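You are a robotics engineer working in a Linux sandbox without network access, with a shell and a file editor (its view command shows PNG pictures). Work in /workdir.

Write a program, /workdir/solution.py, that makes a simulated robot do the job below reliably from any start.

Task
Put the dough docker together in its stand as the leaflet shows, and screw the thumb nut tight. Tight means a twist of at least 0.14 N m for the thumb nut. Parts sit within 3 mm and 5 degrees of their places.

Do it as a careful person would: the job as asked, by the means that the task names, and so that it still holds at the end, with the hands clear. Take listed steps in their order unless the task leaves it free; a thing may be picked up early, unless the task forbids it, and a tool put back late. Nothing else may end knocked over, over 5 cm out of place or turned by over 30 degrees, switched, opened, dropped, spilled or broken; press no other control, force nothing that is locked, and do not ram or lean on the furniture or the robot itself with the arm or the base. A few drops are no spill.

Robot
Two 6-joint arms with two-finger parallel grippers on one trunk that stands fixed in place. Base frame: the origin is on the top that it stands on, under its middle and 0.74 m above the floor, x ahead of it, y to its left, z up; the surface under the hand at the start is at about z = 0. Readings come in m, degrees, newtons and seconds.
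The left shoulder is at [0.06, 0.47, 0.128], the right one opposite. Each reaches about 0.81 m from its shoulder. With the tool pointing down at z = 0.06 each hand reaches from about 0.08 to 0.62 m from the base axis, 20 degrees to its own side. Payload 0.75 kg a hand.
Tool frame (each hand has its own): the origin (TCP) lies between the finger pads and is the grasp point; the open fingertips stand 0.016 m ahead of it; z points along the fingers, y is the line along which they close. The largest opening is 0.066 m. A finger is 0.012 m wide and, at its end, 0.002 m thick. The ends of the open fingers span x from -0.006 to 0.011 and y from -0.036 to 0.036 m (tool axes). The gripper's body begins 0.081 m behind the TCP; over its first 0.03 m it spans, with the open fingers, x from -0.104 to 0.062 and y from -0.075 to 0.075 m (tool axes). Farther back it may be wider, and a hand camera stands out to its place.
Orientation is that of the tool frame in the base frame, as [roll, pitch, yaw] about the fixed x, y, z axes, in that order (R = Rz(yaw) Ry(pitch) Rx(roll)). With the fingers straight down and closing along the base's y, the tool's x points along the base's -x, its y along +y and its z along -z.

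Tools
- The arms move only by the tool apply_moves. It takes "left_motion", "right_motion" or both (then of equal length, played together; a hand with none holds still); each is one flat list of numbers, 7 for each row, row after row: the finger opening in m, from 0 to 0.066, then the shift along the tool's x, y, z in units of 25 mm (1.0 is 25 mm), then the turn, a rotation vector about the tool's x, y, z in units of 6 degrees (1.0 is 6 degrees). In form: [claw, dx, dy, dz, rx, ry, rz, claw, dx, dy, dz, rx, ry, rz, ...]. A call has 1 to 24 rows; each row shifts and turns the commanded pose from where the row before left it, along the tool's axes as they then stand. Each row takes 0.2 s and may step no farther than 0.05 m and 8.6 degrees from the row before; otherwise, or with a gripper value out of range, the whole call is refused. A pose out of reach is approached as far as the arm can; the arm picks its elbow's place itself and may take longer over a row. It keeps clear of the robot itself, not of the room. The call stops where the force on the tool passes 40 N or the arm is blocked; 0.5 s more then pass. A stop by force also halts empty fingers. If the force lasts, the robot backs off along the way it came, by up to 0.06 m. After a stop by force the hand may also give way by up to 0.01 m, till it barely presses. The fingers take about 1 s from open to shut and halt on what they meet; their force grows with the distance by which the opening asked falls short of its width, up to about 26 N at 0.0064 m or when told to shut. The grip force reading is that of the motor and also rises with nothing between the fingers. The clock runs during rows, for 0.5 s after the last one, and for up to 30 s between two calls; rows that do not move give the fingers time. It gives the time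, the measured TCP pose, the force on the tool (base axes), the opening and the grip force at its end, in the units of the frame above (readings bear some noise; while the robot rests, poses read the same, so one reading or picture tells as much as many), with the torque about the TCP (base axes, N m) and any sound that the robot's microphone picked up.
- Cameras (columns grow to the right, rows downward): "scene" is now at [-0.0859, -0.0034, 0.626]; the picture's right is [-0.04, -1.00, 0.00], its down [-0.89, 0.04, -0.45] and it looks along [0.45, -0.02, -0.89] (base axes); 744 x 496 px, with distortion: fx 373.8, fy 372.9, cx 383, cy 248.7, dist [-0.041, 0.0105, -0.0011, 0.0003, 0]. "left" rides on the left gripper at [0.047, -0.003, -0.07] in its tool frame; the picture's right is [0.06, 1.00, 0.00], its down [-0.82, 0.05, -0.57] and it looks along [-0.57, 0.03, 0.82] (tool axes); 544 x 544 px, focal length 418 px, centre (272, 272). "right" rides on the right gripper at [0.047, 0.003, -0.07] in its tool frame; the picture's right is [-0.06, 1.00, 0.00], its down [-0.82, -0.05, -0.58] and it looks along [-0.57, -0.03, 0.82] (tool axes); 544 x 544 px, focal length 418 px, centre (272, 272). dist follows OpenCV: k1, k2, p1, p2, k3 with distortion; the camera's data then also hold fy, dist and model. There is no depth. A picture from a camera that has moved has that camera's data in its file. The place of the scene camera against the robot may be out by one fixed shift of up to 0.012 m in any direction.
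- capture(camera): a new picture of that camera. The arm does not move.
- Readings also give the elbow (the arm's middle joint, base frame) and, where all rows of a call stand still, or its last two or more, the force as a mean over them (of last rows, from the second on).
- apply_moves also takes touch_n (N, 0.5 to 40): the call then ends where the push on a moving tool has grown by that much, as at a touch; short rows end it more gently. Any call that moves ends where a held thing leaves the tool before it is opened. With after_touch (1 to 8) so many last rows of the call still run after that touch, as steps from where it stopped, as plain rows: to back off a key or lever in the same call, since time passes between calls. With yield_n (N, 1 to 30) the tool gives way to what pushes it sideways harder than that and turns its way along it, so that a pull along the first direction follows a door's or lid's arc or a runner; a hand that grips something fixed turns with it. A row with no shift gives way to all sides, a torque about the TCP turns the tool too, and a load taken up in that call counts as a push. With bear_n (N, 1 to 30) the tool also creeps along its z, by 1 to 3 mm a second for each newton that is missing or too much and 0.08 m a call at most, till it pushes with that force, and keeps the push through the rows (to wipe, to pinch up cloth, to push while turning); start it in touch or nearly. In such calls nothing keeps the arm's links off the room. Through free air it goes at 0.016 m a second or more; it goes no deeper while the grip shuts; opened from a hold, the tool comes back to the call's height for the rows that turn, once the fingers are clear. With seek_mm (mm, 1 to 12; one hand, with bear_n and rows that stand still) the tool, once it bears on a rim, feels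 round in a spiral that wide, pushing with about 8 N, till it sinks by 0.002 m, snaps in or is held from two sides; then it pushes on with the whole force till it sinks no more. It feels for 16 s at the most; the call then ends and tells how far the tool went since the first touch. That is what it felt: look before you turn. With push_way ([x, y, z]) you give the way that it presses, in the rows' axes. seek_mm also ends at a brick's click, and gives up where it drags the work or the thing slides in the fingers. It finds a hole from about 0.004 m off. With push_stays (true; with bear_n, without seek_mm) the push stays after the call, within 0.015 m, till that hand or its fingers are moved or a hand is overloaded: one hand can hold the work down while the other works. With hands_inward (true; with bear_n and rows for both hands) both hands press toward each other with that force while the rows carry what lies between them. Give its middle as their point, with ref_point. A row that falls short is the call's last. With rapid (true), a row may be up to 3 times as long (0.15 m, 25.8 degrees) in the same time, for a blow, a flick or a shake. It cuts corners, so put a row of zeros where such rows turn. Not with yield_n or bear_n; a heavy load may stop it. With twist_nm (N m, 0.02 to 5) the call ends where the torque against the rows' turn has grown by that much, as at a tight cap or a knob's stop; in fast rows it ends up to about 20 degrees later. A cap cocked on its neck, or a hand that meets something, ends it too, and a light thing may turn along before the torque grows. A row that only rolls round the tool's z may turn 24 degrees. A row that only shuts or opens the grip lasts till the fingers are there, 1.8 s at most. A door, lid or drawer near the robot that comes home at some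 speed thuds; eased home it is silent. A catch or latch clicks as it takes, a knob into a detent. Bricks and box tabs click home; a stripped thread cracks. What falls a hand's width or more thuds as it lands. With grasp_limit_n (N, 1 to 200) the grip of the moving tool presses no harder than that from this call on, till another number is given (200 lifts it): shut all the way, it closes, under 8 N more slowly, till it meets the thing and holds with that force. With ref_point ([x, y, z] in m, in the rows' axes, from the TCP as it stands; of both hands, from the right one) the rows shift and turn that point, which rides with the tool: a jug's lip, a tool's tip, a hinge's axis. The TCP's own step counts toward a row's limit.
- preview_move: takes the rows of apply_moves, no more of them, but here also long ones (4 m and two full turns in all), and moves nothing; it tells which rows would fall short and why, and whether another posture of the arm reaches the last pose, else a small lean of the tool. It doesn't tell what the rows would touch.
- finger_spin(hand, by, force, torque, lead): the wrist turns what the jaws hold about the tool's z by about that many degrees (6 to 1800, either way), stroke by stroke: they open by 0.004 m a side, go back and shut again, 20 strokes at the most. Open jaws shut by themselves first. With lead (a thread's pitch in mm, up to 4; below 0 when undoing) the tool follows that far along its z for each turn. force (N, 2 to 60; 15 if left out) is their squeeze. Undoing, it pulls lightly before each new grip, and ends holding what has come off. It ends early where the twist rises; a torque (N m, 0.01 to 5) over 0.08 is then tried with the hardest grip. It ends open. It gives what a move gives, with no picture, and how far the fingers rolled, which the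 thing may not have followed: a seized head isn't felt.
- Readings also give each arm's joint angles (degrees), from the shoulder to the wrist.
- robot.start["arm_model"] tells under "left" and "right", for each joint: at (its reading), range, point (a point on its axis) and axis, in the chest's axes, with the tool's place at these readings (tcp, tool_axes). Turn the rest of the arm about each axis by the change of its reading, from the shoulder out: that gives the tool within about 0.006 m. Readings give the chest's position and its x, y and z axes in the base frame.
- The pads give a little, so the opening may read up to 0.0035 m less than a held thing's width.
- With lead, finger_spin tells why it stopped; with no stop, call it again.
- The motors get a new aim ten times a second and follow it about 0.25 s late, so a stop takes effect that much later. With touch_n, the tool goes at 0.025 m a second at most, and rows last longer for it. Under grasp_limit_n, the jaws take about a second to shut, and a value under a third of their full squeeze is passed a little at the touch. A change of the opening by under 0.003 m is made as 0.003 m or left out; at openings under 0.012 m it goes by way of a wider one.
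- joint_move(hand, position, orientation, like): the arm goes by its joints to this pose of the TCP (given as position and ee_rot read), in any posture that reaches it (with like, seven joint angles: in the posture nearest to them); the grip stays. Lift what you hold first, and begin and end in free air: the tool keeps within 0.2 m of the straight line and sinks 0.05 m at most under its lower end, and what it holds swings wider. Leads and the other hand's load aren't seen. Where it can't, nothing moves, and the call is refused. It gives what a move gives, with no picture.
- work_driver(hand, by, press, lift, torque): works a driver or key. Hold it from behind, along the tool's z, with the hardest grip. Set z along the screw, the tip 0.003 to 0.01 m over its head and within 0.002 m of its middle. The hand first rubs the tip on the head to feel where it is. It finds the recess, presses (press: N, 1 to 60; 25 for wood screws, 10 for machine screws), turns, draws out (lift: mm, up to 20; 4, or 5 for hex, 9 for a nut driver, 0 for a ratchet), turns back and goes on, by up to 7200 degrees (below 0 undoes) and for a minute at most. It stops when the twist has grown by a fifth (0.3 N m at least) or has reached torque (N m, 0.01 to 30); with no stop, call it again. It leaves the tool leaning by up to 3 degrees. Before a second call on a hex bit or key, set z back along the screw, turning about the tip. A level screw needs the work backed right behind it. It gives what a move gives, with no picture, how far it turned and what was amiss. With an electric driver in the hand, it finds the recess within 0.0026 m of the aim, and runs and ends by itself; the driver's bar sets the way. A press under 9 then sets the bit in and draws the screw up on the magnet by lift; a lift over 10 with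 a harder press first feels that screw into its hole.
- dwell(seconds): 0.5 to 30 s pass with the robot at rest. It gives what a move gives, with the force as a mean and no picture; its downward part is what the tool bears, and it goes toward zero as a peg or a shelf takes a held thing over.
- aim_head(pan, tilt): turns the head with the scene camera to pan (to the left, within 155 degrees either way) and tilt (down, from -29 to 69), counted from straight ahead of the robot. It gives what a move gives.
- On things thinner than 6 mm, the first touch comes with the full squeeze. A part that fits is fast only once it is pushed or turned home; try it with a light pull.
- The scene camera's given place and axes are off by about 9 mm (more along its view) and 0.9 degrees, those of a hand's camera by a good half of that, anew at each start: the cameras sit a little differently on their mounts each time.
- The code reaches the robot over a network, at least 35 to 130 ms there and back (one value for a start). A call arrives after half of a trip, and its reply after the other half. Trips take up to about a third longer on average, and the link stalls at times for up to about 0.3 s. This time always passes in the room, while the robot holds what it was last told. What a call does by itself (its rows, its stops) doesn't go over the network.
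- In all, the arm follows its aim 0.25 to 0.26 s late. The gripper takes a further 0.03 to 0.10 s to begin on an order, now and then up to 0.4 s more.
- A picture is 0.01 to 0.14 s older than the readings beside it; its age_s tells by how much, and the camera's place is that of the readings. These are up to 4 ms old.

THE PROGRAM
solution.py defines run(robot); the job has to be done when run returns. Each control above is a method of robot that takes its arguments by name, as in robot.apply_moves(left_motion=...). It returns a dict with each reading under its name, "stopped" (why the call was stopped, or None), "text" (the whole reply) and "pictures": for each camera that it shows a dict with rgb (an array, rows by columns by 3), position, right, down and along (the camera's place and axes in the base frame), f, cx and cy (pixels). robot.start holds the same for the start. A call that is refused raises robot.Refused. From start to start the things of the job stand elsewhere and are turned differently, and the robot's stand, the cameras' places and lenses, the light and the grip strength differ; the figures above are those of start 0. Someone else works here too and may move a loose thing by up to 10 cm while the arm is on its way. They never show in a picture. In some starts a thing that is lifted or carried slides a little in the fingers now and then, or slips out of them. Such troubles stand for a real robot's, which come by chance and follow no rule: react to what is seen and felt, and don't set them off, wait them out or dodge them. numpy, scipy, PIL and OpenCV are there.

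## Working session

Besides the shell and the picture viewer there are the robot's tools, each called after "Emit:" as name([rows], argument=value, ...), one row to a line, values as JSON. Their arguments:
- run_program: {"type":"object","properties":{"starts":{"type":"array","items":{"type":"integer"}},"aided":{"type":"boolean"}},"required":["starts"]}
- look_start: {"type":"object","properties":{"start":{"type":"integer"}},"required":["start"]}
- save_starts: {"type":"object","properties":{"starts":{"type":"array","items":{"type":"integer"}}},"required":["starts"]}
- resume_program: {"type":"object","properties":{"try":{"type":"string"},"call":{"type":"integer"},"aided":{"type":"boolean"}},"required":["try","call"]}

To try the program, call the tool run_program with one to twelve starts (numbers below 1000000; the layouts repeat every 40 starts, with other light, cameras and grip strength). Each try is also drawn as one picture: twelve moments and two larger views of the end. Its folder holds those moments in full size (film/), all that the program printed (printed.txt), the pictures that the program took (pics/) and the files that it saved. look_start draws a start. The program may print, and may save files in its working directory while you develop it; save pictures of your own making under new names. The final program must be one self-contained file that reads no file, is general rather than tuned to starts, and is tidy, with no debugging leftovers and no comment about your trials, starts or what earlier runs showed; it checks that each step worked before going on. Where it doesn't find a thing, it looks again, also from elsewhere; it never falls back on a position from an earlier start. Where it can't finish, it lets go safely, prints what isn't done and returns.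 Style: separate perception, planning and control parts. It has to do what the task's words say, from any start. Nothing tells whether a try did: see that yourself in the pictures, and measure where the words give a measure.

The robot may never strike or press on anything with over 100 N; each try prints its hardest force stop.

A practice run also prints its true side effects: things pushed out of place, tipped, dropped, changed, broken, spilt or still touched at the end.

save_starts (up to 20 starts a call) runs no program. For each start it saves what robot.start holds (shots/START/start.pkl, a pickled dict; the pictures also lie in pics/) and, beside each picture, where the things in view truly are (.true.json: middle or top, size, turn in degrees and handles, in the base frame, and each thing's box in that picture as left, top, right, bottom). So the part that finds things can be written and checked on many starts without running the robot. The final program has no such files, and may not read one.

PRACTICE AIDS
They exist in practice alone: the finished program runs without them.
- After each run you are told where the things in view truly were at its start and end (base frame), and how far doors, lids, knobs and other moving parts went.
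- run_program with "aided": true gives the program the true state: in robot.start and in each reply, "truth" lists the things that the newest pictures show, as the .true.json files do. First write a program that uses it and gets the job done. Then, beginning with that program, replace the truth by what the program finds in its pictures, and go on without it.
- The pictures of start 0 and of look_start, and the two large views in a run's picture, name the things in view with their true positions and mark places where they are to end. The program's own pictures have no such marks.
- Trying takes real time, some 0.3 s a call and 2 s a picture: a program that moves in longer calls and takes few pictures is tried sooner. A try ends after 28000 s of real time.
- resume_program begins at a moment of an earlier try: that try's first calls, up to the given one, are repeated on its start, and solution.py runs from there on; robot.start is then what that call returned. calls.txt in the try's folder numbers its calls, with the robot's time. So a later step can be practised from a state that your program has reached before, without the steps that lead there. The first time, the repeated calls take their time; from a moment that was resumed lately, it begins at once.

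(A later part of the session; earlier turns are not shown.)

```bash
cd /workdir/dev; wc -l src/*; ls exp; ls /workdir
```

```text
    98 src/10_geometry.py
   106 src/20_kinematics.py
    51 src/30_things.py
    99 src/40_views.py
   205 src/45_survey.py
    85 src/50_parts.py
   229 src/55_poses.py
   225 src/60_planning.py
   249 src/65_grasps.py
   220 src/70_control.py
   539 src/80_job.py
  2106 total
common.py
dev.py
e1.py
e2.py
e3.py
e4.py
e5.py
e6.py
dev
pics
runs
shots
solution.py
start0
view
```

```bash
cd /workdir/dev; cat src/65_grasps*
```

```text
# =============================================================================
# Planning: what is on the bench, and how to take, lay down, thread and screw
# =============================================================================

LEAST_SPOT = {WHEEL: 0.12, RING: 0.15, BUSH: 0.09, NUT: 0.03}


class Bench:
    """What is known of the bench: the fixtures, the parts on the axle and those still lying about."""

    def __init__(self, survey):
        self.survey = survey
        self.mounted = []
        self.loose = []
        self.cloth = np.zeros((0, 3))
        self.false_spots, self.troublesome = [], []

    @property
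    def stand(self):
        return self.survey.frame("stand")

    @property
    def stack_top(self):
        return SHOULDER_HEIGHT + sum(kind.height for kind in self.mounted)

    def seat(self, kind):
        """Where the next part comes to lie on the axle."""
        return self.stand @ Pose((*AXLE_TIP[:2], self.stack_top + kind.height / 2))

    def upright_solids(self):
        return standing_solids(self.survey) + axle_solids(self.survey, self.mounted)

    def solids(self, without=None, padding=0.003):
        """All that a hand has to keep off, but for any loose part at one point."""
        parts = [part_solid(part, padding) for part in self.loose
                 if without is None or np.linalg.norm((part.pose.p - without)[:2]) > part.kind.radius + 0.008]
        cloth = [cylinder(Pose(point * (1, 1, 0)), 0.018, 0, 0.02) for point in self.cloth]
        return ground_solids(self.survey) + self.upright_solids() + parts + cloth

    def candidates(self, view, spots):
        """Those spots of a view that can be loose parts, the likeliest first."""
        upright, boards = Obstacles(self.upright_solids()), Obstacles(ground_solids(self.survey)[:2])
        likely = []
        for spot in spots:
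            point = spot.pose.p
            hidden = upright.distances(np.linspace(point, view.pose.p, 120)).min() < 0.003
            known = any(kind is spot.kind and np.linalg.norm(point - other) < 0.015 for kind, other in self.false_spots)
            support = spot.support * (0.4 if boards.distances(point[None])[0] > 0.035 else 1)
            if support > LEAST_SPOT[spot.kind] and point[0] > -0.09 and abs(point[1]) < 0.5 and not hidden and not known:
                likely.append(Part(spot.kind, spot.pose, support))
        return sorted(likely, key=lambda spot: -spot.support)

    def update(self, view):
        """Take in a new picture of the scene camera."""
        self.survey.track(view)
        plan = Plan(view)
        spots = self.candidates(view, plan.parts())
        self.loose = [spot for kind in KINDS for spot in [s for s in spots if s.kind is kind][:self.still_needed(kind)]]
        self.cloth = np.array([point for point in plan.cloth_points() if abs(point[1]) < 0.46]).reshape(-1, 3)

    def still_needed(self, kind):
        return LEAFLET_ORDER.count(kind) - self.mounted.count(kind)

    def easiest(self, kind):
        """The loose part of a kind to go for next, or None."""
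        def burden(spot):
            failures = sum(np.linalg.norm((spot.pose.p - point)[:2]) < 0.02 for point in self.troublesome)
            return failures - min(spot.support, 0.2) * 4 - spot.pose.p[0]

        return min((spot for spot in self.loose if spot.kind is kind), key=burden, default=None)


PINCH = np.array([0.0035, 0.0, 0.0125])              # the point between the pads that meets a part's axis
# Leans of the fingers against a part's axis, the best first, with which it is held firmly and can be threaded.
THREADING_LEANS = {kind: np.array((15, 9, 21, 3) if kind is WHEEL else (24, 30, 18, 36, 41)) * DEG for kind in KINDS}
ALL_LEANS = np.array(sorted(range(-177, 180, 6), key=lambda lean: abs(lean - 20))) * DEG
SLANTS = np.array([0, -3.5, 3.5, -7, 7]) * DEG
STEEPEST_TOOL = -0.38                                # the least downward share of the fingers' direction


class Visit:
    """A tight tool pose and the pose in free air from which a straight line leads to it."""

    def __init__(self, tool, free):
        self.tool, self.free = tool, free

    def resembles(self, other):
        step = self.tool.inv @ other.tool
        return np.linalg.norm(step.p) < 0.006 and np.linalg.norm(rotvec(step.R)) < 9 * DEG


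def open_for(kind):
    return min(MAX_GAP, 2 * kind.radius + 0.016)


def awkwardness(q, start):
    """A cost for postures near a joint's limit or far from the present one."""
    return 0.3 * travel_cost(start, q) + max(0.0, 1 - joint_room(q) / (4 * DEG))


def visits(pilot, options, up, margin, most_rise):
    """Those of some (cost, tool, posture) that have room, once risen a little, and a way out."""
    roomy = []
    for cost, tool, q in options:
        rise, base_room = max(0.0, margin - pilot.clearance(q)) / up[2], pilot.base_room(q)
        if rise < most_rise and base_room > -0.012:
            roomy.append((cost + 40 * rise + 60 * max(0.0, 0.012 - base_room), tool.shifted(rise * up)))
    for _, tool in sorted(roomy, key=lambda option: option[0]):
        free = pilot.posture(tool, margin - 0.0003) is not None and pilot.way_out(tool, margin=margin - 0.001)
        if free:
            yield Visit(tool, free)


def grasp_turns(kind, lean, slants):
    """Turns about a part's axis at which it can be pinched, each with its slant from the best one.

    A wheel is taken between two pins on each side, or by single pins where the fingers lean too far for that.
    """
    if kind is not WHEEL:
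        return [(turn * DEG, 0.0) for turn in range(0, 360, 5 if len(slants) > 1 else 12)]
    first = PIN_PITCH / 2 if takes_between_pins(lean) else 0.0
    return [(first + k * PIN_PITCH + slant, slant) for k in range(12) for slant in slants]


def takes_between_pins(lean):
    return -10 * DEG < lean < 26 * DEG


def grasps(pilot, part, leans, start, slants=(0.0,), most_rise=0.0037):
    """Ways to pinch a part across its diameter, the best first, perhaps a little askew."""
    options = []
    for (rank, lean), skew in itertools.product(enumerate(leans), (0.0,) if part.kind is WHEEL else 3 * np.array(slants)):
        in_part = rot(EX * skew) @ tool_attitude(0, lean)
        for turn, slant in grasp_turns(part.kind, lean, slants):
            attitude = part.pose.R @ rot(EZ * turn) @ in_part
            tool = Pose(part.pose.p - attitude @ PINCH, attitude)
            q = pilot.model.motors(tool) if attitude[2, 2] < STEEPEST_TOOL and abs(attitude[2, 1]) < 0.6 else None
            if q is not None:
                flaws = 3 * abs(attitude[2, 1]) + 3 * abs(skew) + 6 * abs(slant) + 2 * max(0.0, -attitude[2, 0])
                options.append((0.1 * rank + flaws + awkwardness(q, start), tool, q))
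    up = part.pose.axis if part.tilt < 60 * DEG else EZ
    best = sorted(options, key=lambda option: option[0])[:600]
    return visits(pilot, best, up, 0.0004 if part.kind is WHEEL else 0.001, most_rise)


def clear_spots(bench, model, kind, near):
    """Points on the boards with room for a part and the fingers, the handiest first."""
    spots = []
    for name in ("blue", "yellow"):
        length, width = (size / 2 - kind.radius - 0.008 for size in SLABS[name][:2])
        grid = itertools.product(np.linspace(-length, length, 13), np.linspace(-width, width, 7), [BOARD_HEIGHT])
        spots += list(bench.survey.frame(name) @ np.array(list(grid)))
    others = Obstacles(bench.solids(without=near)[len(SLABS) + 1:])
    options = []
    for spot, room in zip(spots, others.distances(np.array(spots) + (0, 0, 0.008)) - kind.radius):
        q = inverse(model.hand, Pose(spot, tool_attitude(0, 0)))
        if q is not None and room > 0.006:
            options.append((np.linalg.norm(spot - near) - 6 * min(room, 0.025) + max(0.0, q[0] - 70 * DEG), spot))
    return [spot for _, spot in sorted(options, key=lambda option: option[0])]


def lay_downs(pilot, held, spots, start):
    """Ways to set the part in the hand down on some spots, as nearly flat as can be."""
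    level = Pose(R=rot(EZ * math.atan2(held.pose.R[1, 1], held.pose.R[1, 0])))
    for tilt, spot in itertools.product(np.array([0, 15, 30, 45, 70, 90]) * DEG, spots):
        height = held.kind.radius * math.sin(tilt) + held.kind.height / 2 * math.cos(tilt)
        options = []
        for face in (Pose(),) if held.kind is NUT else (Pose(), TURNED_OVER):
            for turn, tip in itertools.product(np.arange(24) * 15 * DEG, {-tilt, tilt}):
                lying = Pose(spot + EZ * (height + 0.001), rot(EZ * turn) @ rot(EX * tip))
                tool = lying @ (held.pose @ level @ face).inv
                q = pilot.model.motors(tool) if tool.axis[2] < STEEPEST_TOOL else None
                if q is not None:
                    options.append((awkwardness(q, start), tool, q))
        yield from itertools.islice(visits(pilot, options, EZ, 0.0015, 0.004), 3)


LOOK_HEIGHT = 0.02                                   # of a part over the axle's tip while the tip is sought
THREADING_DEPTH = 0.02


def on_tip(held, tip, attitude):
    """The tool pose in which the part in the hand just meets the axle's tip."""
    return Pose(tip + EZ * held.kind.height / 2, attitude) @ held.pose.inv


def tip_lookouts(pilot, view, held, tip, level):
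    """Tool poses near one at the tip, the best first, from which the camera of a view sees it past the part in the hand."""
    body, options, chosen = Obstacles([part_solid(held)]), [], []
    for shift in itertools.product(np.arange(-9, 10) * 0.005, np.arange(-9, 10) * 0.005, [LOOK_HEIGHT]):
        seen = level.shifted(shift).inv @ tip
        in_camera = view.mount.inv @ seen
        room = min(body.distances(np.linspace(view.mount.p, seen, 40)).min(), 0.008)
        while room > 0.004 and not view.sees(view.pixels(in_camera), (room + 0.002) * view.f / in_camera[2]):
            room -= 0.001
        if room > 0.004:
            between_fingers = unit(in_camera)[1] > unit(view.mount.inv @ held.pose.p)[1]
            options.append((np.linalg.norm(shift) - 4 * room + 0.02 * between_fingers, level.shifted(shift)))
    for _, lookout in sorted(options, key=lambda option: option[0]):
        if all(np.linalg.norm(lookout.p - other.p) > 0.012 for other in chosen) and pilot.posture(lookout, 0.006) is not None:
            chosen.append(lookout)
    return chosen[:4]


def threading_attitudes(pilot, held, tip, stand):
    """Upright attitudes in which the part in the hand can go on the axle; a wheel's pins line up with the stand."""
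    options = []
    for turn in np.arange(0, 2 * math.pi - 0.01, PIN_PITCH / (1 if held.kind is WHEEL else 2)):
        attitude = stand.R @ rot(EZ * turn)
        level = on_tip(held, tip, attitude)
        poses = level, level.shifted(-THREADING_DEPTH * EZ), level.shifted(LOOK_HEIGHT * EZ)
        postures = [pilot.posture(pose, 0.008) for pose in poses]
        if all(q is not None for q in postures):
            q = postures[0]
            cramped = max(max(0.0, 1 - joint_room(p) / (3 * DEG)) for p in postures)
            options.append((2 * cramped + abs(q[3]) + 0.12 * gravity_torques(pilot.model.hand, q)[1] + 0.05 * abs(q[5]), attitude))
    return [attitude for _, attitude in sorted(options, key=lambda option: option[0])]


def threadable_leans(pilot, kind, tip, stand):
    """Those leans of a grasp with which this arm can bring a part of a kind onto the axle."""
    in_hand = (Part(kind, Pose(PINCH, (rot(EZ * PIN_PITCH / 2) @ tool_attitude(0, lean)).T)) for lean in THREADING_LEANS[kind])
    return [lean for lean, held in zip(THREADING_LEANS[kind], in_hand) if threading_attitudes(pilot, held, tip, stand)]


NUT_GRIP = np.array([0.0, 0.0, 0.01])                # the nut's middle lies on the last joint's axis
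STROKE_START, STROKE = 150 * DEG, 280 * DEG


def clockwise(hand):
    """The sign of the last joint's motion that screws the nut on."""
    return -1 if hand == "left" else 1


def screwing_pose(pilot, centre):
    """The most nearly upright tool pose at the start of a stroke round the nut, as (lean, pose), or None."""
    for lean, turn in itertools.product(np.arange(0, 9, 0.75) * DEG, range(0, 360, 15)):
        attitude = rot(heading(turn * DEG) * lean) @ tool_attitude(0, 0)
        q = inverse(pilot.model.hand, Pose(centre - attitude @ NUT_GRIP, attitude))
        if q is not None:
            attitude = attitude @ rot(EZ * (-STROKE_START - clockwise(pilot.model.hand) * q[5]))
            tool = Pose(centre - attitude @ NUT_GRIP, attitude)
            sweep = (tool @ Pose(R=rot(EZ * angle)) for angle in np.linspace(0, STROKE, 12))
            q = pilot.model.motors(tool)
            if q is not None and joint_room(q) > 0.2 * DEG and all(pilot.posture(pose, 0.01) is not None for pose in sweep):
                return lean, tool
    return None
```

```bash
cd /workdir/dev; cat src/60_planning*; cat src/20_kin*
```

```text
# =============================================================================
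# Planning: what is in the way, and routes round it
# =============================================================================

TRAVEL_MARGIN = 0.014
# Sections through a finger: z, the span in x, the span in y beyond half the opening, and a padding.
FINGER_SECTIONS = np.array([[17, -1, 9, 0, 2, 0], [9, -4, 11, 1, 5, 0.3], [0, -7, 13, 2, 9, 1], [-11, -11, 15, 3, 14, 2],
                            [-24, -16, 20, 4, 19, 3.5], [-38, -21, 26, 5, 25, 5], [-52, -24, 28, 5, 29, 6],
                            [-66, -24, 28, 2, 32, 6]]) * MM
GRIPPER_BOXES = np.array([[[-21, -75, -104], [21, 75, -81]], [[-30, -30, -140], [25, 30, -104]],
                          [[-106, -21, -142], [-30, 21, -104]], [[40, -14, -92], [62, 14, -68]]]) * MM


def box_points(low, high, spacing):
    """Points on the faces of a box."""
    axes = [np.linspace(a, b, int(math.ceil((b - a) / spacing)) + 1) for a, b in zip(low, high)]
    points = np.array(list(itertools.product(*axes)))
    return points[np.any((points == low) | (points == high), axis=1)]


def spheres(points, radius):
    return np.c_[points, np.full(len(points), radius)]


GRIPPER_BODY = np.vstack([spheres(box_points(low, high, 0.019), 0.007) for low, high in GRIPPER_BOXES]
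                         + [spheres(np.outer([-0.15, -0.18, -0.205], EZ), 0.052)])


def finger_spheres(gap):
    return np.array([(x, side * (gap / 2 + y), z, padding) for z, x0, x1, y0, y1, padding in FINGER_SECTIONS
                     for x in (x0, (x0 + x1) / 2, x1) for y in (y0, y1) for side in (-1, 1)])


def part_spheres(part):
    """Spheres along a part's outer rim."""
    radius = part.kind.height / 2
    rim = np.array([heading(a) for a in np.arange(12) * PIN_PITCH]) * (part.kind.radius - 0.8 * radius)
    return spheres(part.pose @ rim, radius)


def box(frame, low, high):
    """A solid, as its pose, its half sizes and the radius by which its upright edges are rounded off."""
    return frame @ Pose(np.add(low, high) / 2), np.subtract(high, low) / 2, 0.0


def cylinder(frame, radius, bottom, top):
    return frame @ Pose(EZ * (bottom + top) / 2), EZ * (top - bottom) / 2, radius


def part_solid(part, padding=0.0):
    half = part.kind.height / 2 + padding
    return cylinder(part.pose, part.kind.radius + padding, -half, half)


def ground_solids(survey):
    slabs = [box(survey.frame(name), (-x / 2, -y / 2, -0.02), (x / 2, y / 2, z)) for name, (x, y, z) in SLABS.items()]
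    return slabs + [box(Pose(), (-2, -2, -1), (2, 2, 0))]


def axle_solids(survey, mounted):
    """The axle and the parts on it."""
    foot = survey.frame("stand") @ Pose(AXLE_TIP * (1, 1, 0))
    tops = SHOULDER_HEIGHT + np.cumsum([kind.height for kind in mounted])
    stack = [cylinder(foot, kind.radius, 0, top) for kind, top in zip(mounted, tops)]
    return stack[-3:] + [cylinder(foot, AXLE_RADIUS, 0, AXLE_TIP[2])]


def standing_solids(survey):
    """The stand with the docker's frame, the leaflet, and the robot's mast and bases."""
    stand = survey.frame("stand")
    sheet = survey.frame("leaflet") @ Pose(R=rot(EY * math.atan2(LEAFLET_RUN, LEAFLET_HEIGHT)))
    solids = [box(stand, low, high) for low, high in STAND_BOXES]
    solids += [box(sheet, (0, -LEAFLET_WIDTH / 2, 0), (0.1, LEAFLET_WIDTH / 2, math.hypot(LEAFLET_RUN, LEAFLET_HEIGHT))),
               cylinder(Pose(), 0.046, 0, 0.08), cylinder(Pose(R=rot(EY * -MAST_LEAN)), 0.036, 0, 0.6)]
    for foot in (Pose(SHOULDER * (1, 1, 0)), Pose(SHOULDER * (1, -1, 0))):
        solids += [cylinder(foot, 0.1, 0, 0.012), cylinder(foot, 0.062, 0, 0.17)]
    return solids


class Obstacles:
    def __init__(self, solids):
        self.R = np.array([pose.R for pose, _, _ in solids])
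        self.p = np.array([pose.p for pose, _, _ in solids])
        self.half = np.array([half for _, half, _ in solids])
        self.rounding = np.array([rounding for _, _, rounding in solids])

    def distances(self, points):
        """The distance of each point from the nearest solid, below zero inside one."""
        x, y, z = np.moveaxis(np.abs((points - self.p[:, None]) @ self.R) - self.half[:, None], 2, 0)

        def joined(a, b):
            return np.hypot(np.maximum(a, 0), np.maximum(b, 0)) + np.minimum(np.maximum(a, b), 0)

        return joined(joined(x, y) - self.rounding[:, None], z).min(axis=0)

    def clearance(self, balls):
        return np.min(self.distances(balls[:, :3]) - balls[:, 3])


ARM_BASE = Obstacles([cylinder(Pose(SHOULDER * (1, 1, 0)), 0.073, 0, 0.066)])


def poses_between(start, end):
    turn = rotvec(end.R @ start.R.T)
    steps = int(max(np.linalg.norm(end.p - start.p) / 0.008, np.linalg.norm(turn) / (4 * DEG))) + 1
    return [start.nudged(np.r_[turn, end.p - start.p] * (k + 1) / steps) for k in range(steps)]


class Pilot:
    """Plans for one arm, with its fingers at one opening and perhaps a part between them."""

    def __init__(self, model, solids, gap, held=None):
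        self.model, self.obstacles, self.gap = model, Obstacles(solids), gap
        self.gripper = np.vstack([finger_spheres(gap), GRIPPER_BODY])
        self.balls = np.vstack([self.gripper, part_spheres(held)]) if held else self.gripper

    def clearance(self, q):
        _, joints, tool = chain(self.model.hand, q + self.model.bend(q))
        forearm = spheres(np.linspace(joints[2], joints[3], 8), 0.045)
        return self.obstacles.clearance(np.vstack([np.c_[tool @ self.balls[:, :3], self.balls[:, 3]], forearm]))

    def base_room(self, q):
        """Roughly how far the hand is from where the robot stops it for its own base."""
        points = forward("left", q) @ self.gripper[:, :3]
        return ARM_BASE.clearance(np.c_[points, self.gripper[:, 3] + np.where(self.gripper[:, 2] > -0.07, 0.038, 0.024)])

    def posture(self, pose, margin, leeway=0.0):
        """Motor angles for a pose that is in reach and has that much room, else None."""
        q = self.model.motors(pose, leeway)
        return q if q is not None and self.clearance(q) >= margin else None

    def line(self, start, end, margin):
        """Motor angles along a straight line between two poses, or None."""
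        path = []
        for pose in poses_between(start, end):
            path.append(self.posture(pose, margin, JOINT_LEEWAY))
            if path[-1] is None:
                return None
        return path

    def way_out(self, pose, least=0.03, margin=0.0):
        """A pose in free air that a straight line joins to a tight one, or None."""
        for length in (least, least + 0.025, least + 0.06):
            for direction in (unit(EZ - pose.axis), EZ, -pose.axis):
                free = pose.shifted(length * direction)
                if self.posture(free, TRAVEL_MARGIN) is not None and self.line(pose, free, margin):
                    return free
        return None

    def is_free(self, a, b, margin):
        """Whether the straight way between two postures keeps its margin all along."""
        sweep = np.abs(b - a) @ (0.55, 0.55, 0.45, 0.23, 0.23, 0.12) + 1e-9
        share = 0.0
        while share < 1:
            room = self.clearance(a + share * (b - a)) - margin
            if room < 0:
                return False
            share += (room + 0.006) / sweep
        return True

    def route(self, start, goal):
        """Postures that lead from one posture to another through free air, or None."""
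        margin = min(TRAVEL_MARGIN, self.clearance(start), self.clearance(goal)) - 0.002

        def raised(q):
            poses = (self.model.tool(q).shifted((-back, 0, up)) for up, back in ((0.05, 0), (0.1, 0), (0.17, 0), (0.1, 0.06)))
            postures = (self.posture(pose, TRAVEL_MARGIN) for pose in poses)
            return [[]] + [[p] for p in postures if p is not None and self.is_free(q, p, margin)]

        if self.is_free(start, goal, margin):
            return [goal]
        openings = itertools.product(raised(start), raised(goal))
        routes = [first + middle + last + [goal] for first, last in openings
                  for middle in ([], [np.r_[CROSSING[:5], start[5]]], [np.r_[CROSSING[:5], goal[5]]])]
        for route in sorted(routes, key=lambda r: sum(travel_cost(a, b) for a, b in zip([start] + r, r))):
            if all(self.is_free(a, b, margin) for a, b in zip([start] + route, route)):
                return route
        return None


CROSSING = np.array([55, -12, 92, 0, 100, 0]) * DEG      # high above the arm's own board
PARKED = np.array([35, -12, 94, 0, 98, 0]) * DEG         # out of the scene camera's way


def travel_cost(a, b):
    return np.linalg.norm((b - a) * (1, 1, 1, 0.6, 0.6, 0.4))


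def joint_room(q):
    """How far the nearest joint is from its limit."""
    return min(np.min(q - JOINT_LOW), np.min(JOINT_HIGH - q))


def facing(model, attitude, point, distance):
    """The tool pose from which its camera has a point at that distance, above the fingertips."""
    return Pose(point - attitude @ (model.mount @ (distance * unit((0, -0.25, 1)))), attitude)


def viewpoints(pilot, point, start, distance, earlier=()):
    """Postures with a clear sight of a point, from above and unlike some earlier lines of sight."""
    options = []
    for turn, lean, stretch in itertools.product(range(0, 360, 20), (-10, 5, 20, 32, 44), (1, 1.25, 1.6)):
        pose = facing(pilot.model, tool_attitude(turn * DEG, lean * DEG), point, distance * stretch)
        q, sight = pilot.model.motors(pose), pose @ pilot.model.mount.p - point
        if q is not None:
            likeness = max((max(0.0, 38 * DEG - angle_between(sight, other)) for other in earlier), default=0.0)
            options.append((awkwardness(q, start) + angle_between(sight, EZ) + 4 * likeness + stretch, q, sight))
    for _, q, sight in sorted(options, key=lambda option: option[0]):
        line = point + np.linspace(0.035, np.linalg.norm(sight), 12)[:, None] * unit(sight)
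        if pilot.clearance(q) > TRAVEL_MARGIN + 0.006 and pilot.obstacles.distances(line).min() > 0.012:
            yield q


def survey_postures(pilot, targets, start, count):
    """Widely differing postures from which the camera sees some of the targets."""
    poses = (facing(pilot.model, tool_attitude(turn * DEG, lean * DEG), target, distance)
             for target in targets for turn in range(0, 360, 40) for lean in (5, 25, 45) for distance in (0.2, 0.28))
    options = [q for q in (pilot.posture(pose, 0.04) for pose in poses) if q is not None and joint_room(q) > 2 * DEG]
    spread = np.array(options) * (1.5, 1.5, 1.5, 1, 1, 0.4)
    chosen = [int(np.argmin(np.linalg.norm(spread - spread.mean(0), axis=1)))]
    while len(chosen) < count:
        chosen.append(int(np.argmax(np.linalg.norm(spread[:, None] - spread[chosen], axis=2).min(1))))
    return sorted((options[k] for k in chosen), key=lambda q: q[5] * (1 if start[5] < 0 else -1))


# =============================================================================
# The robot's build
# =============================================================================

HANDS = ("left", "right")
SHOULDER = np.array([0.06, 0.47, 0.128])            # the left one; the right is its mirror image
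UPPER_ARM = np.array([0.06, 0.0, 0.3])
FOREARM = 0.3
WRIST_TO_TCP = 0.2
MIRROR = np.diag([1.0, -1.0, 1.0])
# The first joint meets the robot's body at 76.4 degrees; the second is held where the elbow stays over the table.
JOINT_LOW = np.array([-20, -36, 25, -170, 15, -170]) * DEG
JOINT_HIGH = np.array([75.6, 68, 174, 170, 124, 170]) * DEG
JOINT_LEEWAY = 0.5 * DEG                             # for small corrections to a planned posture
MAX_GAP = 0.066
MAST_LEAN = 16 * DEG
CAMERA_MOUNT = {
    "left": Pose((0.0473, -0.0028, -0.07), rot(np.array([-28.10, -26.45, 83.63]) * DEG)),
    "right": Pose((0.0473, 0.0028, -0.07), rot(np.array([-26.89, -28.53, 90.22]) * DEG)),
}
# A finger's outline as its hand camera sees it; y counts outwards from half the opening.
FINGER_OUTLINE = np.array([[13.98, 12.28, -8.0], [9.02, 0.41, 17.7], [-0.86, -0.08, 16.53],
                           [-16.07, 4.18, -25.0]]) * MM


def chain(hand, q):
    """Joint axes, points on them, and the tool's pose."""
    swivel = rot(EZ * -q[0])
    upper = swivel @ rot(EY * q[1])
    fore = upper @ rot(EY * q[2])
    rolled = fore @ rot(EZ * -q[3])
    tool = rolled @ rot(EY * q[4]) @ rot(EZ * -q[5])
    elbow = SHOULDER + upper @ UPPER_ARM
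    wrist = elbow + FOREARM * fore[:, 2]
    axes = np.array([-EZ, swivel[:, 1], swivel[:, 1], -fore[:, 2], rolled[:, 1], -tool[:, 2]])
    points = np.array([SHOULDER, SHOULDER, elbow, wrist, wrist, wrist])
    tcp = wrist + WRIST_TO_TCP * tool[:, 2]
    if hand == "right":
        return -axes @ MIRROR, points @ MIRROR, Pose(MIRROR @ tcp, MIRROR @ tool @ MIRROR)
    return axes, points, Pose(tcp, tool)


def forward(hand, q):
    return chain(hand, q)[2]


def inverse(hand, pose):
    """The elbow-up joint angles of a tool pose, or None beyond the arm's length."""
    p, R = (pose.p, pose.R) if hand == "left" else (MIRROR @ pose.p, MIRROR @ pose.R @ MIRROR)
    wrist = p - WRIST_TO_TCP * R[:, 2] - SHOULDER
    upper, offset = np.linalg.norm(UPPER_ARM), math.atan2(UPPER_ARM[0], UPPER_ARM[2])
    cosine = (wrist @ wrist - upper ** 2 - FOREARM ** 2) / (2 * upper * FOREARM)
    if abs(cosine) > 1:
        return None
    bend = math.acos(cosine)
    swivel = math.atan2(-wrist[1], wrist[0])
    lift = (math.atan2(math.hypot(wrist[0], wrist[1]), wrist[2]) - offset
            - math.atan2(FOREARM * math.sin(bend), upper + FOREARM * cosine))
    W = (rot(EZ * -swivel) @ rot(EY * (lift + bend + offset))).T @ R
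    return np.array([swivel, lift, bend + offset, -math.atan2(W[1, 2], W[0, 2]),
                     math.acos(np.clip(W[2, 2], -1, 1)), -math.atan2(W[2, 1], -W[2, 0])])


def gravity_torques(hand, q):
    """The moments of the arm's own weight about its joints, in N m."""
    axes, points, tool = chain(hand, q)
    shoulder, elbow, wrist = points[1:4]
    masses = ((0.8, 0.3 * shoulder + 0.7 * elbow, 2), (0.75, 0.4 * elbow + 0.6 * wrist, 3),
              (0.7, tool @ (-0.012, 0, -0.11), 6))
    torques = np.zeros(6)
    for mass, centre, joints in masses:
        lever = centre - points[:joints]
        torques[:joints] += 9.81 * mass * (axes[:joints, 1] * lever[:, 0] - axes[:joints, 0] * lever[:, 1])
    return torques


class ArmModel:
    """Where a hand and its camera truly are at given motor angles.

    The errors are: six joint offsets, the camera's turn and shift on its mount,
    and how far four joints give per N m of the arm's weight.
    """

    SIGMA = np.r_[np.array([1.5, 1, 1, 3, 3, 3]) * DEG, [0.4 * DEG] * 3, [5 * MM] * 3,
                  np.array([0.3, 0.3, 1.0, 1.0]) * DEG]

    def __init__(self, hand, errors=None):
        self.hand = hand
        self.errors = np.zeros(len(self.SIGMA)) if errors is None else errors
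        self.mount = CAMERA_MOUNT[hand].nudged(self.errors[6:12])

    def bend(self, q):
        return self.errors[:6] + np.r_[0, self.errors[12:16], 0] * gravity_torques(self.hand, q)

    def tool(self, q):
        return forward(self.hand, q + self.bend(q))

    def motors(self, pose, leeway=0.0):
        """The motor angles that put the tool at a pose, or None if they are out of range."""
        true = inverse(self.hand, pose)
        if true is None:
            return None
        q = true - self.bend(true - self.errors[:6])
        return q if np.all((q > JOINT_LOW - leeway) & (q < JOINT_HIGH + leeway)) else None
```

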